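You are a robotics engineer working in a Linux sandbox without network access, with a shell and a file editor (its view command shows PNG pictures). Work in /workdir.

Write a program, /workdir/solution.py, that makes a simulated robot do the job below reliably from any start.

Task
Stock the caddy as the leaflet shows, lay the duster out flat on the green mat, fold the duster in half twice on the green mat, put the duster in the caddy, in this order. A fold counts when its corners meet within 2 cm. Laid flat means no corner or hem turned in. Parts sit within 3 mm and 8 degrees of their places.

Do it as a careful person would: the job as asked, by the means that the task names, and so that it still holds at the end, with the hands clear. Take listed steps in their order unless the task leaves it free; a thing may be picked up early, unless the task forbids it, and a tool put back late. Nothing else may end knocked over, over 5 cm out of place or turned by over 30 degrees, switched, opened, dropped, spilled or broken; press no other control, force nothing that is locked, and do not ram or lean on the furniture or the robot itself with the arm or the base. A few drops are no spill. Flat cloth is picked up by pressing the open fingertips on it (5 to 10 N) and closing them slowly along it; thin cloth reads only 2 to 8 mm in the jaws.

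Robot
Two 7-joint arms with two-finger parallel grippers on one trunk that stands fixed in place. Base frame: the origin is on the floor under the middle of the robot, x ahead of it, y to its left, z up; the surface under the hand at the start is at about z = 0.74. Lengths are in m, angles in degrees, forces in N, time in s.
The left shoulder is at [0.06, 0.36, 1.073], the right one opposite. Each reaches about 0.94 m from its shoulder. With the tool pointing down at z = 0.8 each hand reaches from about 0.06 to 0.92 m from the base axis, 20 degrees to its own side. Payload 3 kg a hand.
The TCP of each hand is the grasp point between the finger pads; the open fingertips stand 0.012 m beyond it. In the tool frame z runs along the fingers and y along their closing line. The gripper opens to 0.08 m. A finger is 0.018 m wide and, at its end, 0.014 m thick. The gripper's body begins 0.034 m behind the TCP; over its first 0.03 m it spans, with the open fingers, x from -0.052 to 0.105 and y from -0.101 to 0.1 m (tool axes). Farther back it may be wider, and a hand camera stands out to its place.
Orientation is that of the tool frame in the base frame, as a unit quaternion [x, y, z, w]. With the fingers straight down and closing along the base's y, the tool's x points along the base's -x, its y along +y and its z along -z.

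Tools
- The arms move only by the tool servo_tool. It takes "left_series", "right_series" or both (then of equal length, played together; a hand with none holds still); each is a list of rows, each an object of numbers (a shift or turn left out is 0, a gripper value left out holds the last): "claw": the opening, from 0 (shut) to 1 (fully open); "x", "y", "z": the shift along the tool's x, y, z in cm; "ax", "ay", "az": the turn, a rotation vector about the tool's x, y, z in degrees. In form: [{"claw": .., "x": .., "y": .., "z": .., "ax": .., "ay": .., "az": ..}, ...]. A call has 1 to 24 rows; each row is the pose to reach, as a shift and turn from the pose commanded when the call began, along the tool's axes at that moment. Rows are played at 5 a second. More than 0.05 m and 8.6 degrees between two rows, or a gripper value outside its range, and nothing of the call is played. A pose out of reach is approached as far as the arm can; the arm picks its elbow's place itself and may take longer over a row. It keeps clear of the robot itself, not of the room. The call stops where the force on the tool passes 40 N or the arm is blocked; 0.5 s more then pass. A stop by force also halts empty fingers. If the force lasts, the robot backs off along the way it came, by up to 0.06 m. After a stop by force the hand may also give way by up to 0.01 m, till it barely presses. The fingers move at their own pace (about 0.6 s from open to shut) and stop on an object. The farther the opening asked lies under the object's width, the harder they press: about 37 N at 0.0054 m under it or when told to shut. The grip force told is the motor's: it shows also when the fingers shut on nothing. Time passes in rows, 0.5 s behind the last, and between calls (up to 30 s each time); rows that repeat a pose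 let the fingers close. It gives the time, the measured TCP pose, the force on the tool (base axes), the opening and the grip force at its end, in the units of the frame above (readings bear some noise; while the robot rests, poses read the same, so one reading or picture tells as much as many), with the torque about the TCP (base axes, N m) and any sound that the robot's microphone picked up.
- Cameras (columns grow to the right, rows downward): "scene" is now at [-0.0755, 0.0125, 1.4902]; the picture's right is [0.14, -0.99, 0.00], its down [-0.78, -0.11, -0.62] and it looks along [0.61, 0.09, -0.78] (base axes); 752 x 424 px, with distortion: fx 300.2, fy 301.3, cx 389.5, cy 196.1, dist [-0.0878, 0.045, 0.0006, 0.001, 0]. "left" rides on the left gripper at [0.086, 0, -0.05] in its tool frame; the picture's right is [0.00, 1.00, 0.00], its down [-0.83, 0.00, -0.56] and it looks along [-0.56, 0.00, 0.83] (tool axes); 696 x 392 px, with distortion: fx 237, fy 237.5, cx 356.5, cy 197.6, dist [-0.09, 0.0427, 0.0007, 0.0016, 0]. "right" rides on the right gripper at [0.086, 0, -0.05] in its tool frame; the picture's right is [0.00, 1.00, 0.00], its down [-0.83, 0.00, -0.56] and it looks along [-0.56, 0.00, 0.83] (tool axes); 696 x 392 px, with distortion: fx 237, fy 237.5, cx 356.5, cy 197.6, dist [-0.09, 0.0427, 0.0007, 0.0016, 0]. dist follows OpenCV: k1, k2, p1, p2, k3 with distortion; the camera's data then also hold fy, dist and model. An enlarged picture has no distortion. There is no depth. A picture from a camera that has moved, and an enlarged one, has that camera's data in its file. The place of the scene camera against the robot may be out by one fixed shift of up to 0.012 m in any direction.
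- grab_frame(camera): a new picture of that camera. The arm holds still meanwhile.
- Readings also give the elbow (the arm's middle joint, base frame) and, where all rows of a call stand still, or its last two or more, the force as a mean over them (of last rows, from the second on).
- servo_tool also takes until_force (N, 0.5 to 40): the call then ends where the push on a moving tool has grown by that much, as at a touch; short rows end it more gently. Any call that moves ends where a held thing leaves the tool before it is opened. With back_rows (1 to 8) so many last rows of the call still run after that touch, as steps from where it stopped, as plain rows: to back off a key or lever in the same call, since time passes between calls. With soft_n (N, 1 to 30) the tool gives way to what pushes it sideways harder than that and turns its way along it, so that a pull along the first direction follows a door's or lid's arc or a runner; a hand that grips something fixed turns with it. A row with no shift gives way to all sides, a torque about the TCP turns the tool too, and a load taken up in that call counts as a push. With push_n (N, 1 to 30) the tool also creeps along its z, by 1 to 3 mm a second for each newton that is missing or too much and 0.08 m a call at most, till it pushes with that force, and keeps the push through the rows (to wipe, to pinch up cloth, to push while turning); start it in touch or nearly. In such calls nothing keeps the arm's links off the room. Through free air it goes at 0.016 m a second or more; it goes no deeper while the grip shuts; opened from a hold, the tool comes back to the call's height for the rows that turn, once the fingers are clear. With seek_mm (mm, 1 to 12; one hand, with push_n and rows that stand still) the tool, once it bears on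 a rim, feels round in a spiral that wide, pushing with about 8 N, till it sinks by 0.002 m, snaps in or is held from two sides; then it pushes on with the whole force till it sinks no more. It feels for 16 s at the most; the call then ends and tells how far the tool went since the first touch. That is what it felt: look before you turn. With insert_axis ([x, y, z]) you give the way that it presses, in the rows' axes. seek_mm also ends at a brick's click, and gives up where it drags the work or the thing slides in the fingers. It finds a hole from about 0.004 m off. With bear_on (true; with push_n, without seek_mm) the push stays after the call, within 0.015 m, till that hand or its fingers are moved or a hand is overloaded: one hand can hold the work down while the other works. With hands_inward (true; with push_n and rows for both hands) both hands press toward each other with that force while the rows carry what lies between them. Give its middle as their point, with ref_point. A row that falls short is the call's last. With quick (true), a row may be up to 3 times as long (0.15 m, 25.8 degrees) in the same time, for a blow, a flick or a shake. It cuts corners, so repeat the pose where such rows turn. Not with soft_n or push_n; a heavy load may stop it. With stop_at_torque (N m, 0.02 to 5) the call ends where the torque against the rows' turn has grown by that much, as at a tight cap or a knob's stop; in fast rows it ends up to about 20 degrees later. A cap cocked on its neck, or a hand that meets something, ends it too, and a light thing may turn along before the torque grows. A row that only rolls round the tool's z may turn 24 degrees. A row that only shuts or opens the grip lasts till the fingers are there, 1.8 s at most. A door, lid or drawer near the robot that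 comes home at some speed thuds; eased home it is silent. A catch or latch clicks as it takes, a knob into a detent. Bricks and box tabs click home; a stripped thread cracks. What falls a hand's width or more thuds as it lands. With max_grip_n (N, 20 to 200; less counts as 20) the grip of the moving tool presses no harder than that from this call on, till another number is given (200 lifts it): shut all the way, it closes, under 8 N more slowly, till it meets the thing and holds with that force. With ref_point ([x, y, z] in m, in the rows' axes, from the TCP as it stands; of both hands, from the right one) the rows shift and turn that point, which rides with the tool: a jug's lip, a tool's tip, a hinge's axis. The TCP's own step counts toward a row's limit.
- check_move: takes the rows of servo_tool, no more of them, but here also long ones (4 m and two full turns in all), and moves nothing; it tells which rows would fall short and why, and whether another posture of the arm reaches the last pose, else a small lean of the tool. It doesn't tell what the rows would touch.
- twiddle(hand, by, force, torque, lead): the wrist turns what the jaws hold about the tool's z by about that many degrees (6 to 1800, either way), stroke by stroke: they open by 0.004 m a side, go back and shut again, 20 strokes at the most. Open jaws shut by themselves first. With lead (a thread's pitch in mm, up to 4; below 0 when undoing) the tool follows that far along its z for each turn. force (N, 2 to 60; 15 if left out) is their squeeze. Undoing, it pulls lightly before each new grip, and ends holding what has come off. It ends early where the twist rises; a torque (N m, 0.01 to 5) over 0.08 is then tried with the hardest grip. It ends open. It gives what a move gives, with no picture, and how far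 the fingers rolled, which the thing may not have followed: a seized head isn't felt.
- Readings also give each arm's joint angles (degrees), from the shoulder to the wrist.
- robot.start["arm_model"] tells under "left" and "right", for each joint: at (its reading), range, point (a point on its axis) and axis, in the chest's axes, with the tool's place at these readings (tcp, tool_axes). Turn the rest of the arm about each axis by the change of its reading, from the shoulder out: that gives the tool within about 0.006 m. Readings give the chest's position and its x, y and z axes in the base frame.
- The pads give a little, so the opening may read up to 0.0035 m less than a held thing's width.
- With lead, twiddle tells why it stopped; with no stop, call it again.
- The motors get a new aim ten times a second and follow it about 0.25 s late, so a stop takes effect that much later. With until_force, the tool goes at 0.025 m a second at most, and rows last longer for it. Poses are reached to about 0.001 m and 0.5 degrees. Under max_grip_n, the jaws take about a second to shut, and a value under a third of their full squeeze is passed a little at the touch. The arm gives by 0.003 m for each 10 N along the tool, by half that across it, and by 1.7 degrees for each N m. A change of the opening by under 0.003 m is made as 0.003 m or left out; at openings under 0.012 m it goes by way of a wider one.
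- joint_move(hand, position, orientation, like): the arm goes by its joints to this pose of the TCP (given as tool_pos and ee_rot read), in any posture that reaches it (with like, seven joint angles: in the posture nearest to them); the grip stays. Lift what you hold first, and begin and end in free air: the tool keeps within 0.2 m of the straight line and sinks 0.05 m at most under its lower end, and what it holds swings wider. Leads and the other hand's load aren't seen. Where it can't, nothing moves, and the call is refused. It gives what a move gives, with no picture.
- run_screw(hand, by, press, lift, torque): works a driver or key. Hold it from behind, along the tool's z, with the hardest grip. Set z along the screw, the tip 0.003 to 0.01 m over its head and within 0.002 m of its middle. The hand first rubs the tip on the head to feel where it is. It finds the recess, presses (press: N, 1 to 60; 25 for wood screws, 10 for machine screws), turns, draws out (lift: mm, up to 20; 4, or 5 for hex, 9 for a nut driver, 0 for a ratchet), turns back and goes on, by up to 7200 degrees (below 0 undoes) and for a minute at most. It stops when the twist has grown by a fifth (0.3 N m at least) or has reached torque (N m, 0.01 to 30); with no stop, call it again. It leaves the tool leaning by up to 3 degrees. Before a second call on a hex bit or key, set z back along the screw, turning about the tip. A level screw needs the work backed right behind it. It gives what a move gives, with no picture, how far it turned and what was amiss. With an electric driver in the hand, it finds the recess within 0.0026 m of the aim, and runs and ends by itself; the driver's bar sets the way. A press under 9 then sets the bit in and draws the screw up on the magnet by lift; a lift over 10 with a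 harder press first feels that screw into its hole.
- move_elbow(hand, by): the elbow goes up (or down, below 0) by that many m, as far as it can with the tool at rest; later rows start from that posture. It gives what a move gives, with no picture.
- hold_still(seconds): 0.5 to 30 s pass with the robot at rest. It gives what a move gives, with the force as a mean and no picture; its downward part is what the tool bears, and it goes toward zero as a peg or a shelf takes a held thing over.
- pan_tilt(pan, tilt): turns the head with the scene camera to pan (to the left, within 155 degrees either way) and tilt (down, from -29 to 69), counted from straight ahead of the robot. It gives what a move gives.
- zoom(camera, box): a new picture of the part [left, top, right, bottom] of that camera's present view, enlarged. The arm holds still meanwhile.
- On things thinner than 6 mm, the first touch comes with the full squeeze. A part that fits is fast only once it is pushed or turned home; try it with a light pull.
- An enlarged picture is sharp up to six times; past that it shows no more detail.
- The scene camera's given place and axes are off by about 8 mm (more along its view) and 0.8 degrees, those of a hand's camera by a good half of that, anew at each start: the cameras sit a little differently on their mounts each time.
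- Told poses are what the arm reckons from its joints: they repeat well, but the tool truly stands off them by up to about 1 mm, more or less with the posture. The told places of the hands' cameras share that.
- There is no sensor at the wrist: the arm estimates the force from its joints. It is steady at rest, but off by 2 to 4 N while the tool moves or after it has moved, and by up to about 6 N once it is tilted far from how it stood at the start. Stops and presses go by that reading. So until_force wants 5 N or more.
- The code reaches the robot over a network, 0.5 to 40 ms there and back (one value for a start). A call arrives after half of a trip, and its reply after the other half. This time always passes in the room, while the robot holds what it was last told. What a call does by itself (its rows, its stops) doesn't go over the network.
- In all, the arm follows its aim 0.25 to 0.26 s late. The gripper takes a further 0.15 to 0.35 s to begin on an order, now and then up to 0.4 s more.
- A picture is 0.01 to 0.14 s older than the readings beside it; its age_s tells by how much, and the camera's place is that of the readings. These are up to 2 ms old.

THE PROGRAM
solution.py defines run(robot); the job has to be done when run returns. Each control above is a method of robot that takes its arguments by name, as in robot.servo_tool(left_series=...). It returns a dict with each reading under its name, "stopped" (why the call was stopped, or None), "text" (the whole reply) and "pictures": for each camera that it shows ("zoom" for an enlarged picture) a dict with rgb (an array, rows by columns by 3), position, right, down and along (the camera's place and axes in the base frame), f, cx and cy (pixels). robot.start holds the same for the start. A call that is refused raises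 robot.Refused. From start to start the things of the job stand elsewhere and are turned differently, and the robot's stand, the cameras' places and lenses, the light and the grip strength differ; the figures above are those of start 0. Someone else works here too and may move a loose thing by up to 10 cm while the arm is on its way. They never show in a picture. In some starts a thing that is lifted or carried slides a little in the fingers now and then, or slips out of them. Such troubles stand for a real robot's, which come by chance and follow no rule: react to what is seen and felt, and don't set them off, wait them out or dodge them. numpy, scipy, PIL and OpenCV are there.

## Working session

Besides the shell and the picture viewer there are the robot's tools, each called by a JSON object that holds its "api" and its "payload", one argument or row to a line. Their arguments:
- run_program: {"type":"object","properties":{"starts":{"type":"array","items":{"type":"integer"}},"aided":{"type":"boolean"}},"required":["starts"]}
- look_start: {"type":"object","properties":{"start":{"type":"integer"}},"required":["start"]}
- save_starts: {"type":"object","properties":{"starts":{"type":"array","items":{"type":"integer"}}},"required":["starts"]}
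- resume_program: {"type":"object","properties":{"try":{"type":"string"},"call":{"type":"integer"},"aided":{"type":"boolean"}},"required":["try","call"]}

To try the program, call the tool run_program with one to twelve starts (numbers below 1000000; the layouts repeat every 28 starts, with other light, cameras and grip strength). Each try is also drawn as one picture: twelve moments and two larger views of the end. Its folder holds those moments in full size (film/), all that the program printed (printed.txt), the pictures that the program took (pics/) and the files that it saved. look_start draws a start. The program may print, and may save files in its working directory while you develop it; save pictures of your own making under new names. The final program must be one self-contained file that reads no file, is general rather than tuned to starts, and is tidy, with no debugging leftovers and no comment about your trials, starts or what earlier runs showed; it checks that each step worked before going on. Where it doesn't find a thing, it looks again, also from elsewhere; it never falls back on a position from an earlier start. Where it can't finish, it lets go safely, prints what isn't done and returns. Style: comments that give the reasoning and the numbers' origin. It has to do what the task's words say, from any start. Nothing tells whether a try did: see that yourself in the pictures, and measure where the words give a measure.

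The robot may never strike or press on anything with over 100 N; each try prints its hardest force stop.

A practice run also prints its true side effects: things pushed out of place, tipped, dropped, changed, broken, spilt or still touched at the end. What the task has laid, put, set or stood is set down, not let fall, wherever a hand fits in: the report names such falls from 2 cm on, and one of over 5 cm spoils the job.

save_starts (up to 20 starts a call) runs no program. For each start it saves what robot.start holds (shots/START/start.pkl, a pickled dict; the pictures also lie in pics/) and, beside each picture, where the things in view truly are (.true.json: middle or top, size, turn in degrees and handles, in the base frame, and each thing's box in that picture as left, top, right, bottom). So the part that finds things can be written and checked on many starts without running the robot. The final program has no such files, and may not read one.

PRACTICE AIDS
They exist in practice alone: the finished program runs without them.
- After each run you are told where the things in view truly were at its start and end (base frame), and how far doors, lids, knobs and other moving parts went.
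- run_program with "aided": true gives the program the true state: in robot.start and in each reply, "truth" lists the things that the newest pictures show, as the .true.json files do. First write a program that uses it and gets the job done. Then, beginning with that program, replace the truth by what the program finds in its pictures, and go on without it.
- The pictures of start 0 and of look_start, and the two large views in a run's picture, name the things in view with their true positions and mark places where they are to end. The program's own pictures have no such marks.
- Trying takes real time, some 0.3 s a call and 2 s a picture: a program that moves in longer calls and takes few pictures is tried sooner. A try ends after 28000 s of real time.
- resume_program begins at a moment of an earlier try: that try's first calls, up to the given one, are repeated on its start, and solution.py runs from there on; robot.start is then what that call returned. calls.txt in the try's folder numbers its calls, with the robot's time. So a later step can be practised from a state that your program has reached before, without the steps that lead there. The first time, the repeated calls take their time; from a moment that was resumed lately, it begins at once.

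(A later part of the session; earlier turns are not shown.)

```bash
cd /workdir; sed -n 1,420p src/65_duster.py
```

```text
# ---------------------------------------------------------------------- handling the duster

# The fingers close along `inward` and end at `point`. If both start on the cloth, they pinch up a
# ridge of its top layer. To take an `edge` with all its layers, the outer finger starts on the mat and
# sweeps the edge up against the inner one: it then stands between the pads and falls out flat later.
Grip = namedtuple("Grip", "point inward opening edge", defaults=(False,))

HOLD = 0.025      # how much of a hem is taken between the pads
TIP_HOLD = 0.023  # how much of a tip is taken; from the side, a little less
SKIM = 0.0185     # the TCP's height at which the fingertips pass 2 mm over one layer on the mat
PRESS = 0.0136    # and the one at which they press on it with 7 N, the arm giving by 2 mm
HOVER = 0.12      # from where a hand comes straight down
LAYER = 0.002     # what each further layer adds,
PRESSED_LAYER = 0.0012   # and when it is pressed
RAISED = 0.03     # a hem that is let go this high isn't creased by the fingertips, and falls out flat
LEAN = 0.018      # by how much it then falls forward
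HEM_SPAN = SIDE - math.sqrt(2) * TIP_HOLD
DIAGONAL_SPAN = math.sqrt(2) * HEM_SPAN

# How the duster lies down from one corner, from opposite ones and from both ends of a hem: how far
# it hangs, how far apart the hands are at the most, its outline, and the pairs of grips that may
# follow, each with its closing line and the places it goes to. Places count from between the hands,
# along the way of laying and across it.
Outcome = namedtuple("Outcome", "hang span outline sequels")
KITE = Outcome(0.33, 0.0, [(0.03, -0.02), (0.03, 0.02), (-0.2, 0.08), (-0.33, 0), (-0.2, -0.08)],
               [[(0, [(0.015, 0)]), (0, [(-DIAGONAL_SPAN - 0.015, 0)])]])
TRIANGLE = Outcome(0.19, DIAGONAL_SPAN, [(0.015, -0.18), (0.015, 0.18), (-0.19, 0.03), (-0.19, -0.03)],
                   [[(90, [(0, side * (DIAGONAL_SPAN / 2 + 0.015))]), (0, [(-DIAGONAL_SPAN / 2 - 0.015, 0)])] for side in (-1, 1)])
SQUARE = Outcome(SIDE - HOLD, HEM_SPAN, [(x, y) for x in (HOLD, HOLD - SIDE) for y in (-SIDE / 2, SIDE / 2)],
                 [[(0, [(x, side * (SIDE / 2 - 0.024)) for x in (0.015, HOLD - SIDE / 2, 1.5 * HOLD - SIDE)]) for side in (-1, 1)]])


def hem_grip(edge, inward, hold):
    return Grip(edge + hold * inward, inward, hold + 0.008, True)


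def landing(grip):
    """Where the hand comes down. For an edge, that puts the inner finger where the fingers will end."""
    return grip.point - grip.edge * grip.opening / 2 * grip.inward


def tip_grips(tip, extra, stacked):
    """Ways of taking a tip, the best first: from the front, from half the side, and across it.
    Of corners that are stacked, a ridge takes the top one alone."""
    point = tip.point + (TIP_HOLD + extra) * tip.inward
    if stacked:
        return [Grip(point + 0.017 * tip.inward, way(heading(tip.inward) + off), 0.044) for off in (0, -30, 30, 90)]
    ways = [(TIP_HOLD + extra - 0.003 * bool(off), way(heading(tip.inward) + off)) for off in (0, -45, 45)]
    grips = [hem_grip(point - hold * inward, inward, hold) for hold, inward in ways]
    return grips + [Grip(point, leftward(tip.inward), 0.036)]


def hem_stroke(onward, lean):
    """After a hem has been let go from on high, the back finger pushes it over, if it hasn't fallen, and
    then skims over it: where the jaws had doubled it, its edge stands up."""
    return [at((lean + ahead) * onward, -down) for ahead, down in ((0.008, 0), (0.014, RAISED), (0.026, RAISED), (0.033, RAISED), (0.04, RAISED))]


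def closer(paths, slack):
    """The paths of two hands, brought nearer to each other by `slack`; that of one hand as it is."""
    if len(paths) == 1:
        return paths
    return {hand: [(p + slack / 2 * unit(q - p), R) for (p, R), (q, _) in zip(paths[hand], paths[other(hand)])] for hand in paths}


def station(xy, z, closing, tilt=0.0):
    """The tool's pose with this heading of its closing line, and its top tilted that way."""
    return at(xy, z), spin(tilt, at(way(closing + 90), 0)) @ downward(closing + 90)


def stations(grip, points=()):
    """Waypoints that begin where the fingers come down, and go on by these (xy, z, turn, tilt)."""
    return [station(xy, z, heading(grip.inward) + turn, *tilt) for xy, z, turn, *tilt in [(landing(grip), SKIM, 0), *points]]


def laying(outcome, widest):
    """The hands' way from on high to where they let go: (distance before the end, height, span).

    At first they come down less steeply than the cloth is paid out, which drags its far end by some
    0.04 and so pulls it straight. Then they go more steeply, so that it is slack when they let go."""
    hang, span = outcome.hang, min(outcome.span, widest)
    ending = [(0.064, 0.135), (0.03, 0.07), (0.01, SKIM + RAISED)] if outcome is SQUARE else [(0.045, 0.038), (0.02, SKIM + LAYER), (0, SKIM + LAYER)]
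    return [(hang + 0.05, max(hang + 0.045, 0.31), widest)] + [(*step, span) for step in [(hang + 0.05, hang + 0.03), (hang + 0.01, hang), *ending]]


class Duster:
    """Lays the duster out, folds it and puts it away, looking at it anew after every move."""

    LIMIT = 7   # the highest cost that is taken on: some 4 mm are then left to the nearest thing

    def __init__(self, rig, stocking):
        self.rig, self.stocking = rig, stocking
        self.shape, self.places = None, {}
        self.misses = 0      # pinches in a row that have come up empty
        self.setbacks = 0    # moves in a row that were to end as a square and didn't
        self.held = None     # where the hands let go of it last
        self.outcome = None  # and how it was to lie then
        self.creases = []    # the ways in which its folded edges face
        self.rounds = 0      # moves in a row that have begun from a duster lying nearly open

    def run(self):
        """A fold that has come out badly can't be mended: the duster is then laid out anew."""
        self.look([0.28, -0.02])
        for _ in range(5):
            self.lay_flat()
            if self.fold_twice() and self.put_away():
                return
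        raise Unfinished("the duster won't stay folded")

    def look(self, expected):
        self.shape = find_duster(self.rig, self.stocking.caddy, expected)
        return self.shape

    # Choosing hands and ways.

    def rate(self, options, opening=0.04):
        """The cost of each option, which has waypoints for one grip or for two, with the hands that
        suit it best; and for each of its grips that hand, its poses and its first posture."""
        rig, count, weighed = self.rig, len(options[0]), {}
        for hand, j, flip in itertools.product(HANDS, range(count), (0, 180)):
            roll = spin(flip)
            paths = [[(p, R @ roll) for p, R in option[j]] for option in options]
            paths = [[(at(path[0][0], HOVER), path[0][1])] + path for path in paths]
            weighed[hand, j, flip] = (paths, *rig.weigh(hand, paths, opening))
        least, picks = np.full(len(options), np.inf), [None] * len(options)
        for hands, flips in itertools.product(itertools.permutations(HANDS, count), itertools.product((0, 180), repeat=count)):
            paths, costs, postures = zip(*(weighed[key] for key in zip(hands, range(count), flips)))
            if count == 2:
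                gaps = arms_apart(*(rig.arms[hand].balls(q.reshape(-1, 7)) for hand, q in zip(hands, postures)))
                gap, berth = np.reshape(gaps, (2, len(options), -1)).min(2)
                costs += (np.maximum(np.interp(gap, [-0.1, 0.008, 0.02, 0.045], [100, 5.5, 4.5, 0]), np.interp(berth, [-0.03, 0.005, 0.03], [6.2, 4.8, 0])),)
            cost = 0.8 * np.max(costs, 0) + 0.2 * np.sum(costs, 0)
            for i in np.flatnonzero(cost < least):
                least[i], picks[i] = cost[i], [(hand, path[i][1:], q[i, 0]) for hand, path, q in zip(hands, paths, postures)]
        return least, picks

    def free(self, points):
        """Whether cloth can lie at all of these places."""
        points = np.array([at(point, 0.01) for point in points])
        return on_table(points, 0.012).all() and not self.stocking.caddy.in_tray(points).any() and all(solid.distance(points).min() > 0.01 for solid in self.rig.solids.values())

    def places_for(self, outcome):
        """Where the duster can be laid down with this outcome, as (heading, end of the hands' way,
        middle, penalty), the best few for each heading. The penalty tells how hard the grips would be
        that are to follow, and grows a little with the distance from the mat's middle."""
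        if outcome.hang not in self.places:
            if outcome is SQUARE:
                directions = [axis + off for axis in range(0, 360, 90) for off in (0, -6, 6, -12, 12)]
                centres = level_grid([0, 0], [0.027, 0.036], 0, 0.009)
            else:
                directions, centres = range(0, 360, 15), level_grid([0.02, 0], [0.08, 0.06], 0, 0.02)
            outline, places, sequels = np.array(outcome.outline), [], []
            for direction, centre in itertools.product(directions, centres[..., :2].reshape(-1, 2)):
                axes = np.array([way(direction), way(direction + 90)])
                end = centre - (outline.min(0) + outline.max(0)) / 2 @ axes
                points = end + outline @ axes
                if (np.abs(points) < MAT_HALF - 0.007).all() if outcome is SQUARE else self.free([*points, *points - 0.04 * axes[0]]):
                    places.append((direction, end, centre))
                    sequels += [[[station(end + point @ axes, SKIM, direction + closing) for point in points] for closing, points in pair] for pair in outcome.sequels]
            costs = np.minimum(self.rate(sequels)[0], 20).reshape(len(places), -1)
            places = [(*place, (cost.min() + cost.mean()) / 2 + 10 * length(place[2])) for place, cost in zip(places, costs)]
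            self.places[outcome.hang] = [place for _, group in itertools.groupby(places, lambda place: place[0])
                                         for place in sorted(group, key=lambda place: place[3])[:12 if outcome is SQUARE else 5]]
        return self.places[outcome.hang]

    def plan_lay(self, grips, outcome, widest):
        """The cost, place and hands for laying the duster down once it hangs from these grips."""
        middle, chord = np.mean([grip.point for grip in grips], 0), grips[-1].point - grips[0].point
        # On the way up two hands turn, so that the cloth leaves them without a twist: their closing
        # line comes to lie along a diagonal, but across a hem.
        across = heading(grips[0].inward) + 90 if outcome is KITE else heading(chord)
        twists = [wrap(across + 90 * (outcome is not TRIANGLE) - heading(grip.inward), 180) for grip in grips]
        options, penalties, places = [], [], []
        for place, half_turn in itertools.product(self.places_for(outcome), (90, -90)):
            direction, end, _, penalty = place
            turn = wrap(direction + half_turn - across)
            # A hem is best turned over, so that what was doubled in the jaws comes to lie on top.
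            flipped = way(direction - turn) @ (self.shape.middle - middle) > 0
            if abs(turn) < 135:
                steps = [(end - before * way(direction), z, span, 1) for before, z, span in laying(outcome, widest)]
                top, height = steps[0][:2]
                steps[:0] = [(middle + (top - middle) * share, height * rise, length(chord), share) for share, rise in ((0.1, 0.4), (0.5, 0.85), (1, 1))]
                options.append([stations(grip, [(xy + side * span / 2 * way(across + share * turn), z, share * (turn + twist))
                                                for xy, z, span, share in steps]) for grip, twist, side in zip(grips, twists, (-1, 1))])
                penalties.append(penalty + 0.005 * abs(turn) + (4 if outcome is SQUARE and not flipped else 0))
                places.append(place)
        if not options:
            return np.inf, None, None
        costs, picks = self.rate(options)
        i = np.argmin(costs + penalties + 100 * (costs > self.LIMIT))
        return costs[i], places[i], picks[i]

    # Pinching and letting go.

    def has_cloth(self, hand):
        """One layer reads 1.5 mm, and empty jaws read nil."""
        return 0.0006 < self.rig.opening(hand) < 0.02

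    def pinch(self, hand, grip, low):
        """Press the open fingertips on the cloth, or on a heap of it, and close them slowly."""
        rig = self.rig
        touched = rig.glide({hand: [low]}, 0.02, ease=1, until_force=8)
        p, R = rig.pose(hand)
        p = p - (0.0025 if touched else SKIM - PRESS) * UP
        slide = at(grip.point - landing(grip), 0)
        shares = [(0, 0)] * 3 + [(k / 3, 0) for k in (1, 2, 3) if grip.edge] + [(1, min(k, 5) / 5) for k in range(1, 9)]
        rig.play({hand: [(p + slid * slide, R, (1 - shut) * grip.opening) for slid, shut in shares]})
        rig.set_opening([hand], 0, 3)
        return self.has_cloth(hand)

    def take(self, grips, hands):
        """Bring the hands over their grips and pinch the duster. If it has been moved, they stay empty."""
        rig, low = self.rig, {}
        for grip, (hand, path, _) in zip(grips, hands):
            tilt = (TUNE['tilt3'] if len(self.creases) == 2 else 1.5) * grip.edge   # so that the finger on the mat and the one on the cloth press alike
            rise = (grip.opening / 2 + 0.014) * math.sin(math.radians(tilt))
            if (np.abs(path[0][0][:2]) > MAT_HALF + 0.01).any():
                rise += FELT * self.stocking.caddy.in_tray(path[0][0]) - MAT_TOP
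            low[hand] = path[0][0] + rise * UP, spin(-tilt, at(leftward(grip.inward), 0)) @ path[0][1]
        # Each hand comes in by itself, well apart from the other; the last stretch they go together.
        middle = np.mean([p for p, _ in low.values()], 0)
        for grip, (hand, _, posture) in list(zip(grips, hands)) * 2:
            goal = at(low[hand][0] + (0.04 * unit(low[hand][0] - middle) if len(grips) == 2 else 0), HOVER), low[hand][1]
            if not rig.reached(hand, goal, 0.03):
                rig.travel(hand, goal, posture, opening=grip.opening, alone=len(grips) == 1)
                if len(grips) == 2:
                    rig.straighten(hand, 0.3)
        rig.glide({hand: [(p + 0.065 * UP, R)] for hand, (p, R) in low.items()}, 0.15)
        if not all(rig.reached(hand, (p + 0.065 * UP, R)) for hand, (p, R) in low.items()):
            self.misses += 2
            return False
        rig.glide({hand: [(p + 0.015 * UP, R)] for hand, (p, R) in low.items()}, 0.1, ease=1)
        if all(self.pinch(hand, grip, low[hand]) for hand, grip in zip(low, grips)) and all(map(self.has_cloth, low)):
            self.misses = 0
            return True
        self.misses += 1
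        self.let_go(low)
        return False

    def let_go(self, hands, stroke=(), opening=0.04):
        """Open, make the stroke (a list of shifts) as far as there is room for it, and rise."""
        rig = self.rig
        paths = {hand: [(p + shift, R) for shift in (np.zeros(3), *stroke)] for hand in hands for p, R in [rig.pose(hand)]}
        costs = np.max([rig.weigh(hand, [[pose] for pose in path], opening, start=rig.joints(hand))[0] for hand, path in paths.items()], 0)
        count = np.cumprod(costs <= max(self.LIMIT, costs[0])).sum()
        paths = {hand: path[:count] + [(path[count - 1][0] + 0.03 * UP, path[0][1])] for hand, path in paths.items()}
        if count > 2:
            # The back finger keeps behind the hem till that has left the jaws, so it can't fall back.
            rig.set_opening(hands, 0.013)
            rig.glide({hand: path[1:2] for hand, path in paths.items()}, 0.06, ease=1)
            paths = {hand: path[1:] for hand, path in paths.items()}
        rig.set_opening(hands, opening)
        rig.glide(paths, 0.06, ease=1)
        rig.glide({hand: [(at(path[-1][0], max(path[-1][0][2] + 0.01, HOVER)), path[0][1])] for hand, path in paths.items()}, 0.15)

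    def carry(self, paths, speed, **options):
        """Go along the paths; False if a hand loses the duster, or if it snags. A bunched pinch
        settles thinner under the load, which the robot takes for a loss."""
        rig, hand = self.rig, next(iter(paths))
        while True:
            stopped, held = rig.glide(paths, speed, **options) or "", all(map(self.has_cloth, paths))
            if not held or "left the tool" not in stopped:
                return held and "passed its limit" not in stopped
            distances = [length(p - rig.pose(hand)[0]) for p, _ in paths[hand]]
            first = min(int(np.argmin(distances)) + 1, len(distances) - 1)
            paths = {each: path[first:] for each, path in paths.items()}

    def put_back(self, hands):
        """Set down what is still held where it was taken."""
        lows = {hand: [path[1], path[0]] for hand, path, _ in hands}
        if any(map(self.has_cloth, lows)):
            self.rig.glide(lows, 0.1)
        self.let_go(lows)

    # Laying it out.

    def hem_moves(self):
        """A duster that lies nearly open is laid down anew from a hem, the soundest first."""
        shape = self.shape
        doubts = np.abs(shape.lengths - SIDE) + shape.shortfalls + np.roll(shape.shortfalls, -1)
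        if self.held is not None:
            doubts -= 0.3 * np.linalg.norm(shape.middles - self.held.mean(0), axis=1)
        if self.rounds % 3 == 0:
            # A pleat close to a corner stays in unless the hem is drawn taut from its very ends.
            tips = [Tip(shape.nearest(corner), unit(shape.middle - corner), 1) for corner in shape.corners]
            for k in np.argsort(shape.lengths):
                yield self.by_tips([tips[k], tips[k - 3]], SQUARE)
        hold = HOLD + 0.003 * (self.misses % 2)
        for k, inset in itertools.product(np.argsort(doubts), (0.035, 0.024)):
            along = unit(shape.sides[k])
            edges = shape.nearest(shape.corners[k] + inset * along), shape.nearest(shape.corners[k - 3] - inset * along)
            yield [[hem_grip(edge, leftward(along), hold) for edge in edges]], SQUARE, SIDE - 2 * inset + 0.006

    def tip_moves(self):
        """However the duster is held, its lowest point is a corner, and that is laid down first. Hung
        from a corner it lies down as a kite; drawn taut between the kite's ends, as a triangle; and drawn
        taut between the triangle's apex and one of its ends, which are the ends of a hem, as a square."""
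        tips = self.shape.tips(self.held)
        moves = [(0.1 * (0.5 + tip.chance) + (self.setbacks % 3 == 2 or self.misses // 4 % 2), [tip], KITE) for tip in tips]
        for a, b in itertools.combinations([] if self.creases else tips, 2):
            apart = length(a.point - b.point)
            if apart > SIDE + 0.015:
                moves.append((0.25 * (a.chance * b.chance + max(a.chance, b.chance)), [a, b], TRIANGLE))
            elif apart > 0.16 and self.outcome is not KITE:
                moves.append((a.chance * b.chance * min(1, (apart / 0.21) ** 2), [a, b], SQUARE))
        return (self.by_tips(chosen, outcome) for _, chosen, outcome in sorted(moves, key=lambda move: -move[0]))

    def by_tips(self, tips, outcome):
        """A move: the ways of gripping these tips, the outcome, and how far the hands may draw apart."""
        grips = [tip_grips(tip, 0.006 * (self.misses % 2), self.creases) for tip in tips]
        ways = sorted(itertools.product(range(4), repeat=len(tips)), key=sum)
        return [[options[i] for options, i in zip(grips, picked)] for picked in ways], outcome, 0.0 if outcome is KITE else DIAGONAL_SPAN + 0.015

    def feasible(self, moves):
        """Those of the moves that the arms can make, each with the first of its grips that come easily."""
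        for choices, outcome, widest in moves:
            costs = self.rate([[stations(grip) for grip in grips] for grips in choices])[0]
            best = np.argmin(costs + 0.5 * np.arange(len(costs)) + 100 * (costs > self.LIMIT))
            if costs[best] <= self.LIMIT:
                cost, place, hands = self.plan_lay(choices[best], outcome, widest)
                if cost <= self.LIMIT:
                    yield choices[best], hands, place, outcome, widest

    def spread(self):
        """One move towards laying the duster flat; after every two misses, the next best one."""
        self.rounds = self.rounds + 1 if self.shape.area > 0.75 * SIDE ** 2 else 0
        moves = itertools.chain(self.hem_moves() if self.rounds else [], self.tip_moves())
        plans = list(itertools.islice(self.feasible(moves), self.misses // 2 % 2 + 1))
        if not plans:
            raise Unfinished("the duster lies out of reach")
        self.look(self.lay(*plans[-1]))

    def lay(self, grips, hands, place, outcome, widest):
        """Lift the duster, draw the hands apart till it is taut, and lay it down in one drawn-out
        move. Returns where it should lie."""
        rig, onward = self.rig, way(place[0])
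        if not self.take(grips, hands):
            return self.shape.middle

        def stretch(first, last, slack=0.0):
            return closer({hand: path[first:last] for hand, path, _ in hands}, slack)

        # If one hand loses it high up, the other still lays it down, drawn out.
        lifted = self.carry(stretch(1, 4), 0.15, ease=4, rest=4)
        if not lifted and (rig.pose(hands[0][0])[0][2] < 0.15 or all(self.has_cloth(hand) for hand, _, _ in hands)):
            self.put_back(hands)
            self.misses += 2
            return self.shape.middle
        slack = 0.0
        if len(hands) == 2:
            rig.glide(stretch(3, 5), 0.012, ease=1, until_force=5)
            slack = max(0.0, min(outcome.span, widest) - length(rig.pose("left")[0] - rig.pose("right")[0]))
        self.carry(stretch(5, None, slack), 0.11, ease=3)
        self.held, self.outcome, self.creases = np.array([rig.pose(hand)[0][:2] for hand, _, _ in hands]), outcome, []
        self.setbacks += outcome is SQUARE or self.setbacks % 3 == 2
        self.let_go([hand for hand, _, _ in hands], hem_stroke(onward, 0.01) if outcome is SQUARE else [at(0.037 * onward, 0)] if outcome is KITE else [])
        return place[2]

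    # Mending it where it lies.

    def reach(self, points, closings, opening):
        """Take a hand along these (xy, z) with the first of the closing lines that comes easily.
        Returns the hand, or None if neither can."""
        rig, points = self.rig, [(points[0][0], SKIM + 0.08), (points[0][0], SKIM + 0.012), *points]
        costs, picks = self.rate([[[station(xy, z, line) for xy, z in points]] for line in closings], opening)
        best = np.argmin(costs + 0.3 * np.arange(len(costs)))
        (hand, path, posture), = picks[best]
        if costs[best] > self.LIMIT or not rig.travel(hand, path[0], posture, opening=opening):
            return None
        rig.glide({hand: path[1:2]}, 0.15)
        rig.glide({hand: path[2:]}, 0.04, ease=1)
        return hand

    def leave(self, hand):
        if hand:
            p, R = self.rig.pose(hand)
            self.rig.glide({hand: [(at(p, SKIM + 0.08), R)]}, 0.12)

    def smooth(self):
        """Stroke outwards, just over the cloth, wherever a hem or a corner may lie turned in on top."""
        shape, low = self.shape, SKIM - 0.0005
        for k in np.flatnonzero(shape.lengths < SIDE - 0.003):
            along, missing = unit(shape.sides[k]), SIDE + 0.005 - shape.lengths[k]
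            for corner, outward in ((shape.corners[k], -along), (shape.corners[k - 3], along)):
                edge = corner + 0.05 * leftward(along)
                ends = [(edge - (missing + 0.02) * outward, low), (edge + (missing + 0.01) * outward, low)]
                self.leave(self.reach(ends, heading(outward) + np.array([90, 65, 115, 40, 140]), 0.06))
        for k in np.flatnonzero(shape.shortfalls > 0.0085):
            corner, outward = shape.corners[k], unit(shape.corners[k] - shape.middle)
            ends = [(corner - (2 * shape.shortfalls[k] + 0.03) * outward, low), (corner + 0.008 * outward, low)]
            self.leave(self.reach(ends, heading(outward) + np.array([0, 30, -30, 60, -60, 90]), 0.002))

    def iron(self):
        """Corners that have been in the jaws curl up, and would turn in when the duster is folded.
        The shut fingertips stroke each of them outwards and press it down."""
        shape = self.shape
        for corner in sorted(shape.corners, key=lambda corner: corner[1]):
            outward = unit(corner - shape.middle)
            points = [(corner - 0.05 * outward, SKIM), (corner - 0.013 * outward, SKIM - 0.001), (corner - 0.012 * outward, PRESS + 0.0004)]
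            self.leave(self.reach(points, heading(outward) + np.array([0, 45, -45, 22, -22, 90, 68, -68]), 0.002))

    def unroll(self):
        """A corner that is turned under rolls out when the cloth over it is pressed and drawn inwards."""
        shape = self.shape
        for corner in shape.corners[shape.shortfalls > 0.007]:
            outward = unit(corner - shape.middle)
            points = [(corner - inset * outward, z) for inset, z in ((0.022, SKIM + 0.002), (0.022, PRESS + 0.0015), (0.052, PRESS + 0.001), (0.016, PRESS + 0.001))]
            self.leave(self.reach(points, heading(outward) + np.array([0, 45, -45, 22, -22, 90, 68, -68]), 0.002))

    def draw_onto_mat(self):
        """Press on the side that is to lead and draw the duster till it lies well within the mat."""
        shape, limit = self.shape, MAT_HALF - 0.008
        shift = np.maximum(0, -limit - shape.outline.min(0)) - np.maximum(0, shape.outline.max(0) - limit)
        start = shape.middle + 0.1 * unit(shift)
        self.leave(self.reach([(start, SKIM), (start, PRESS), (start + shift, PRESS)], heading(shift) + np.array([90, 65, 115, 40, 140]), 0.07))

    def peel(self):
        """Where a triangle's two halves cover each other, so do the corners at its apex, and a pinch
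```

```bash
cd /workdir; sed -n 420,640p src/65_duster.py; cat src/90_run.py; cat src/60_outline.py
```

```text
        """Where a triangle's two halves cover each other, so do the corners at its apex, and a pinch
        would take both. A fingertip draws the upper one back."""
        shape, outward = self.shape, leftward(unit(self.held[1] - self.held[0]))
        outward *= np.sign((shape.middle - self.held[0]) @ outward)
        start, low = shape.outline[np.argmax(shape.outline @ outward)] - 0.04 * outward, PRESS + 1.6 * PRESSED_LAYER
        self.leave(self.reach([(start, SKIM + LAYER), (start, low), (start - 0.045 * outward, low)], heading(outward) + np.arange(0, 180, 30), 0.002))

    def flaws(self):
        """By how many times its allowance the worst of the flaws is out.

        With its thickness, the flat duster shows 5 mm larger than it is, and so 4 % in area. A hem that
        stands on edge takes 10 mm or more off that. A corner that only curls up stays within 9 mm of where
        the hems meet; one that is turned in doesn't."""
        shape = self.shape
        return max((1.04 - shape.area / SIDE ** 2) / 0.037, (SIDE + 0.005 - shape.lengths.min()) / 0.012, shape.shortfalls.max() / 0.0105)

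    def overhang(self):
        return (np.abs(self.shape.outline) - MAT_HALF).max()

    def flat(self):
        return self.flaws() <= 1 and self.overhang() <= 0

    def mend(self):
        """Smooth the duster for as long as that helps, and draw it onto the mat. True if it lies flat there."""
        before = np.inf
        while self.shape.area > 0.84 * SIDE ** 2 and 0.82 < self.flaws() < 0.85 * before:
            before = self.flaws()
            self.smooth()
            self.look(self.shape.middle)
        for _ in range(2):
            if self.flaws() <= 1 and self.overhang() > 0 and (np.ptp(self.shape.outline, axis=0) < 2 * MAT_HALF - 0.006).all():
                self.draw_onto_mat()
                self.look(self.shape.middle)
        if self.flat():
            self.iron()
            if self.look(self.shape.middle).shortfalls.max() > 0.007:
                self.unroll()
                self.look(self.shape.middle)
        return self.flat()

    def lay_flat(self):
        for _ in range(40):
            if self.shape.area > 0.75 * SIDE ** 2:
                self.setbacks = 0
            if not self.misses and self.mend():
                return
            if self.outcome is TRIANGLE and self.shape.area < 0.535 * SIDE ** 2 and self.misses % 2 == 0:
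                self.peel()
                self.look(self.shape.middle)
            self.spread()
        raise Unfinished("the duster won't lie flat")

    # Folding it.

    def fold(self, choices, pause, stroke):
        """Make the fold that comes easiest. Each choice has grips with their waypoints, the ways the
        creases will face, and a penalty. The hands rest before the waypoint `pause`.
        False if the arms can't do it."""
        costs, picks = self.rate([[stations(grip, steps) for grip, steps in moves] for moves, _, _ in choices])
        order = [i for i in np.argsort(costs + [penalty for _, _, penalty in choices]) if costs[i] <= self.LIMIT]
        if not order:
            self.misses += 1
            return False
        best = order[self.misses // 2 % len(order)]
        (moves, creases, _), hands, middle = choices[best], picks[best], self.shape.middle
        if self.take([grip for grip, _ in moves], hands):
            paths = {hand: path for hand, path, _ in hands}
            if self.carry({hand: path[1:pause] for hand, path in paths.items()}, 0.1, ease=4, rest=4):
                if pause:
                    self.carry({hand: path[pause:] for hand, path in paths.items()}, 0.08, ease=3)
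                self.let_go(paths, *stroke(creases[-1]))
                self.creases, middle = creases, np.mean([path[-1][0][:2] for path in paths.values()], 0)
            else:
                self.put_back(hands)
        self.look(middle)
        return True

    def from_hem(self, point):
        """How far the point is from the hem that was held last, whose corners tend to curl up."""
        return 0.0 if self.held is None else length(point - self.held.mean(0))

    def fold_first(self):
        """Both hands pinch up the middle line, so that the halves hang level with each other, and lay
        them down together. The half that lay ahead ends underneath."""
        shape, choices, opening = self.shape, [], 0.044
        for k, ahead, back in itertools.product(range(4), (0.04, 0.075), (0.19, 0.15)):
            # As in laying it out: (distance before the end, height), first dragging and then with slack.
            steps = [(ahead, 0.05), (0.1, 0.14), (back, 0.145), (back, 0.135), (back - 0.02, 0.118), (0.07, 0.095), (0.045, 0.075), (0.03, 0.06), (LEAN, SKIM + RAISED)]
            a, b = shape.middles[k - 1], shape.middles[k - 3]
            line, moves = unit(b - a), []
            onward = -leftward(line)
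            for end, inward in ((a, line), (b, -line)):
                grip = Grip(end + 0.0234 * inward, onward, opening)
                moves.append((grip, [(grip.point + (ahead - before) * onward - 0.001 * inward, z, 0) for before, z in steps]))
            if back - 0.17 < shape.middle @ onward + ahead < 0.125:
                choices.append((moves, [onward], 40 * (0.19 - back) + 10 * ahead - 20 * self.from_hem(shape.middles[k])))
        return self.fold(choices, 4, lambda crease: (hem_stroke(crease, LEAN),))

    def fold_second(self):
        """One hand carries a short edge, both layers of it, over onto the other.

        It takes the edge near the corners, so that they don't hang down and turn in. Its arch is high
        and it tilts, so that the fingertips don't crease the cloth, and it lets go from on high."""
        shape, choices, hold = self.shape, [], TUNE["hold2"]
        crease = shape.facing(self.creases[0])
        arch = [(0.06, 0.036, 0), (0.2, 0.065, 0.3), (0.4, 0.082, 0.8), (0.6, 0.078, 1), (0.8, 0.062, 1), (1, 0.05, 1)]   # shares of the way and the tilt; height
        for k, tilt in itertools.product(((crease + 1) % 4, (crease + 3) % 4), (35, 20, 0)):
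            start, end = (shape.middles[i] + TUNE["bias2"] * self.creases[0] for i in (k, k - 2))
            onward = unit(end - start)
            grip = hem_grip(shape.nearest(start), leftward(unit(shape.sides[k])), hold)
            goal = end - (hold + TUNE["short2"] - TIP * math.sin(math.radians(tilt))) * onward
            choices.append(([(grip, [(grip.point + (goal - grip.point) * share, z, 0, part * tilt) for share, z, part in arch])], [self.creases[0], -onward],
                            2 * onward[1] - 20 * self.from_hem(start) + 0.25 * (35 - tilt)))
        return self.fold(choices, None, lambda crease: ([at(-0.02 * crease, 0.005)], 0.025))

    def open_corner(self):
        """Where the four corners lie on each other, and how much higher that is than on the mat."""
        shape = self.shape
        return shape.corners[np.argmin(shape.corners @ sum(self.creases))], self.stocking.caddy.floor(shape.middle) - MAT_TOP

    def skim(self):
        """Skim over the top layer towards the corners: that lays it down and draws it straight."""
        (corner, floor), (first, second) = self.open_corner(), self.creases
        outward, end, high = unit(-0.2 * first - second), corner + 0.012 * first, SKIM + floor + 0.005
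        self.leave(self.reach([(end - 0.07 * outward, high), (end, high)], heading(outward) + np.array([90, 60, 120, 30, 150, 15, 165, 0]), 0.004))

    def press(self, opening, squeeze):
        (corner, floor), inward = self.open_corner(), unit(sum(self.creases))
        spot, low = corner + (0.016 + opening / 2) * inward, PRESS + floor + 3 * PRESSED_LAYER + 0.0005
        hand = self.reach([(spot, low + 0.01), (spot, low)], heading(inward) + np.array([0, 22, -22, 45, -45]), opening)
        if hand:
            self.rig.set_opening([hand], opening - squeeze, 5)
        self.leave(hand)

    def neat(self, long, leeway=0.0):
        """Whether the outline is a rectangle, half the duster's size wide and this long. Its thickness
        adds 3 mm, and edges that miss each other by 2 cm add 1 cm more."""
        shape, sizes = self.shape, np.array([SIDE / 2, long]) + 0.003
        return (np.abs(np.sort(shape.lengths) - np.repeat(sizes, 2)).max() < 0.011 + leeway
                and abs(shape.area - sizes.prod()) / sizes.sum() < 0.0035 + leeway / 2)

    def fold_twice(self):
        """True once the duster lies on the mat in four even layers."""
        for _ in range(10):
            if len(self.creases) == 2:
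                self.finish("after2")
                return self.neat(SIDE / 2) and self.overhang() <= 0
            if not ((self.neat(SIDE) and self.fold_second()) if self.creases else (self.flat() and self.fold_first())):
                break
        return False

    def finish(self, key):
        for name, *arguments in TUNE[key]:
            getattr(self, name)(*arguments)
            self.look(self.shape.middle)

    # Putting it away.

    def stow(self):
        """Take the folded duster by the middle of a folded edge and draw it over the rim into the tray.
        It trails behind the hand, so that all its layers keep their places. False if the arms can't."""
        shape, caddy, hold, choices = self.shape, self.stocking.caddy, TUNE["hold3"], []
        onward, low, top = way(caddy.turn + 90), SKIM + FELT - MAT_TOP + 3 * LAYER, 0.129 - hold
        end = caddy.place(caddy.TRAY_MIDDLE - [0.015, 0], 0)[:2] + (SIDE / 4 - hold + 0.018) * onward
        for crease, penalty in zip(self.creases, (0.6, 0)):
            k = shape.facing(crease)
            inward = leftward(unit(shape.sides[k]))
            grip = hem_grip(shape.nearest(shape.middles[k]), inward, hold)
            # A Bezier curve that leaves the way the edge faces and meets the rim squarely.
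            knots = np.array([grip.point, grip.point - 0.06 * inward, end - 0.2 * onward, end - 0.13 * onward])
            steps = [(grip.point - 0.004 * inward, 0.032, 0)]
            for t in (0.2, 0.4, 0.6, 0.8, 1):
                lead = [(1 - t) ** 2, 2 * t * (1 - t), t * t] @ np.diff(knots, axis=0)
                xy = [(1 - t) ** 3, 3 * t * (1 - t) ** 2, 3 * t * t * (1 - t), t ** 3] @ knots
                turn = steps[-1][2] + wrap(heading(lead) - heading(-inward) - steps[-1][2])
                steps.append((xy, top if (end - xy) @ onward < 0.24 else 0.038, turn))
            steps += [(end - before * onward, z, turn) for before, z in ((0.09, top - 0.005), (0.03, low + 0.008), (0, low))]
            choices.append(([(grip, steps)], [way(heading(each) + turn) for each in self.creases], penalty - 2 * crease @ onward))
        return self.fold(choices, None, lambda crease: ())

    def hoist(self, which, hold, middle, facing):
        """Lift the folded duster by a folded edge till it hangs free, and lay it down there."""
        shape, onward = self.shape, way(facing)
        floor = float(self.stocking.caddy.floor(middle))
        if which == 2:
            k = np.argmax(shape.corners @ sum(self.creases))
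            inward, half = unit(shape.middle - shape.corners[k]), SIDE / 4 * math.sqrt(2)
            grip = hem_grip(shape.nearest(shape.corners[k]), inward, hold)
        else:
            k = shape.facing(self.creases[which])
            inward, half = leftward(unit(shape.sides[k])), SIDE / 4
            grip = hem_grip(shape.nearest(shape.middles[k]), inward, abs(hold))
            if hold < 0:
                hold = -hold
                grip = Grip(grip.point, inward, 0.036)
        hang, low, turn = 2 * half - hold, SKIM + floor - MAT_TOP + 3 * LAYER, wrap(facing - heading(-inward))
        end, top = middle + (half - hold + 0.012) * onward, hang + TIP + RIM + 0.012
        over = end - (hang + 0.035) * onward
        steps = [(grip.point - 0.004 * inward, 0.036, 0), (grip.point + 0.02 * inward, hang + 0.01, 0), (grip.point + 0.02 * inward, top, 0),
                 ((grip.point + over) / 2, top, turn / 2), (over, top, turn)]
        steps += [(end - before * onward, z, turn) for before, z in ((hang + 0.008, floor + hang + 0.004), (0.045, low + 0.025), (0.015, low + 0.003), (0, low))]
        return self.fold([([(grip, steps)], [way(heading(each) + turn) for each in self.creases], 0)], 6, lambda crease: ())

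    def put_away(self):
        """True once the duster lies in the tray, still folded."""
        for _ in range(5):
            if self.stocking.caddy.in_tray(self.shape.outline, -0.004).all():
                self.finish("after3")
                return self.neat(SIDE / 2, 0.01)
            if not self.neat(SIDE / 2, 0.004):
                return False
            self.stocking.follow_caddy()
            if not self.stow():
                raise Unfinished("the hands can't get into the tray")
        return False


TUNE = dict(tilt3=1.5, hold2=0.028, bias2=-0.02, short2=0.01, hold3=0.034, after2=[("skim",), ("press", 0.012, 0)], after3=[("skim",)])


# ----------------------------------------------------------------------------------- the job

def run(robot):
    rig, stocking, left_to_do = Rig(robot), None, "the caddy isn't stocked, and the duster isn't folded and put away"
    try:
        find_table(rig)
        hand = min(HANDS, key=lambda each: length(rig.arms[each].shoulder[:2] - Stocking.FIELD[0]))
        calibrate(rig, hand, move_mat=True)
        stocking = Stocking(rig, hand)
        stocking.run()
        left_to_do = "the duster isn't folded and put away"
        calibrate(rig, other(hand), move_mat=False)
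        Duster(rig, stocking).run()
    except Unfinished as reason:
        if stocking and len(rig.loads[stocking.hand]):
            stocking.put_down(stocking.held.part)
        print("Not done: %s, because %s." % (left_to_do, reason))
    for hand in HANDS:
        rig.park(hand)


# ------------------------------------------------------------------------ seeing the duster

def on_table(points, margin=0.0):
    xy = np.asarray(points)[..., :2]
    return ((xy > TABLE[0] + margin) & (xy < TABLE[1] - margin)).all(-1)


def orange(view, points, caddy):
    """Which of the points show the duster's colour, and which show at all.

    The limit lies halfway between the duster and the mat or table. Wood is nearer to it in hue, so
    the test is stricter on the caddy's walls and on the benches."""
    shades, seen = view.colours(points, view.shades)
    red, green, blue = np.moveaxis(shades, -1, 0)
    wood = ~on_table(points) | caddy.walls(points, 0.012)
    return seen & (red - green > np.where(wood, 0.47, 0.22)) & (green - blue > np.where(wood, 0.3, 0.08)), seen


# A pointed place of the outline, the way from it into the cloth, and the chance that it is a corner.
Tip = namedtuple("Tip", "point inward chance")


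class Shape:
    """The duster as seen from above: its outline, counter-clockwise and with a point every
    millimetre, and the tightest box round it."""

    def __init__(self, outline, whole, view):
        ring = outline if cv2.contourArea(outline.astype(np.float32), True) > 0 else outline[::-1]
        ring = ndimage.gaussian_filter1d(ring, 0.8, axis=0, mode="wrap")
        marks = np.cumsum(np.linalg.norm(ring - np.roll(ring, 1, 0), axis=1))
        self.outline = np.stack([np.interp(np.arange(0, marks[-1], 0.001), marks, ring[:, i], period=marks[-1]) for i in (0, 1)], 1)
        self.whole, self.view = whole, view
        points = self.outline.astype(np.float32) * 1000
        moments = cv2.moments(points)
        self.area = moments["m00"] / 1e6
        self.middle = np.array([moments["m10"], moments["m01"]]) / moments["m00"] / 1000
        box = cv2.boxPoints(cv2.minAreaRect(points)).astype(float) / 1000
        self.box = np.array(sorted(box, key=lambda corner: heading(corner - box.mean(0))))
        self.corners = self.frame()
        self.sides = sides(self.corners)
        self.middles = self.corners + self.sides / 2
        self.lengths = np.linalg.norm(self.sides, axis=1)
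        self.shortfalls = np.array([length(corner - self.nearest(corner)) for corner in self.corners])

    def nearest(self, point):
        return self.outline[np.argmin(np.linalg.norm(self.outline - point, axis=1))]

    def point(self, index):
        return self.outline[index % len(self.outline)]

    def bends(self, reach):
        """By how much the outline turns left at each point, over `reach` mm either way."""
        a, b = self.outline - np.roll(self.outline, reach, 0), np.roll(self.outline, -reach, 0) - self.outline
        return np.degrees(np.arctan2(a[:, 0] * b[:, 1] - a[:, 1] * b[:, 0], (a * b).sum(1)))

    def signs(self, index, held):
        """What speaks for a corner of the duster at this point of the outline."""
        point = self.point(index)
        trailing = lately_held = 0.0
        if held is not None:
            chord = held[-1] - held[0]
            share = np.clip((self.outline - held[0]) @ chord / (chord @ chord + 1e-9), 0, 1)
            depths = np.linalg.norm(self.outline - held[0] - share[:, None] * chord, axis=1)
            trailing = math.exp((depths[index] - depths.max()) / 0.025)
            lately_held = math.exp(-np.linalg.norm(held - point, axis=1).min() / 0.04)
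        far = np.clip((np.linalg.norm(self.outline - point, axis=1).max() - 0.28) / 0.05, 0, 1)
        square = math.exp(-sum(((self.bends(reach)[index] - 88) / 30) ** 2 for reach in (8, 25)) / 2)
        return np.array([1, trailing, lately_held, far, square])

    def tips(self, held):
        bends, tips = self.bends(12), []
        for index in np.flatnonzero((bends > 35) & (bends == ndimage.maximum_filter1d(bends, 25, mode="wrap"))):
            inward = leftward(unit(self.point(index + 22) - self.point(index - 22)))
            tips.append(Tip(self.point(index), inward, 1 / (1 + math.exp(-self.signs(index, held) @ [-2.2, 3.2, 3.0, 1.5, 1.5]))))
        return tips

    def frame(self):
        """Where the straight lines along the four sides meet: the corners as they would lie if none
        of them curled."""
        normals, offsets = [], []
        for corner, side in zip(self.box, sides(self.box)):
            along, inward = (self.outline - corner) @ unit(side), (self.outline - corner) @ leftward(unit(side))
            middle = (np.abs(along / length(side) - 0.5) < 0.33) & (inward < 0.04)
            slope, start = np.polyfit(along[middle], inward[middle], 1) if middle.sum() > 20 else (0, 0)
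            normals.append(leftward(unit(side)) - slope * unit(side))
            offsets.append(normals[-1] @ corner + start)
        return np.array([np.linalg.lstsq([normals[i - 1], normals[i]], [offsets[i - 1], offsets[i]], rcond=None)[0] for i in range(4)])

    def facing(self, direction):
        """The number of the side that faces this way."""
        return int(np.argmax(self.sides @ leftward(direction) / self.lengths))


def sides(corners):
    """From each corner to the next."""
    return np.roll(corners, -1, 0) - corners


def shape_in(view, caddy, middle, half, step):
    """The largest orange patch within `half` of this place, if it is large enough to be the duster."""
    grid = level_grid(middle, half, MAT_TOP + 0.002, step)
    mask, seen = orange(view, grid, caddy)
    patch = next(blobs(ndimage.binary_opening(mask, iterations=2)), None)
    if patch is None or patch.sum() * step ** 2 < 0.004:
        return None
    patch = ndimage.binary_dilation(patch, iterations=3, mask=mask)   # gives the corners their tips back
    outline = max(cv2.findContours(patch.astype(np.uint8), cv2.RETR_EXTERNAL, cv2.CHAIN_APPROX_NONE)[0], key=len)[:, 0]
    whole = not (patch & ~ndimage.binary_erosion(seen, iterations=2)).any()
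    return Shape(grid[outline[:, 1], outline[:, 0], :2], whole, view)


def find_duster(rig, caddy, expected):
    """Look straight down on the duster: where it is expected, and else all over the table."""
    places = [expected, [0.12, 0], [0.3, 0], [0, 0.3], [0, -0.15], [0.2, 0.3]]
    for _ in range(9):
        if not places:
            break
        view = look_from(rig, HANDS, at(places.pop(0), 0), 0.42, opening=FULL_OPENING)
        shape = shape_in(view, caddy, [0.12, 0.1], [0.36, 0.5], 0.003)
        if shape and shape.whole:
            low, high = shape.outline.min(0) - 0.02, shape.outline.max(0) + 0.02
            enlarged = rig.zoom(view, [at(point + 0.02 * unit(point - shape.middle), 0) for point in shape.outline[::5]])
            return shape_in(enlarged, caddy, (low + high) / 2, (high - low) / 2, 0.001) or shape
        if shape:
            places.insert(0, shape.middle)
    raise Unfinished("the duster can't be found")
```

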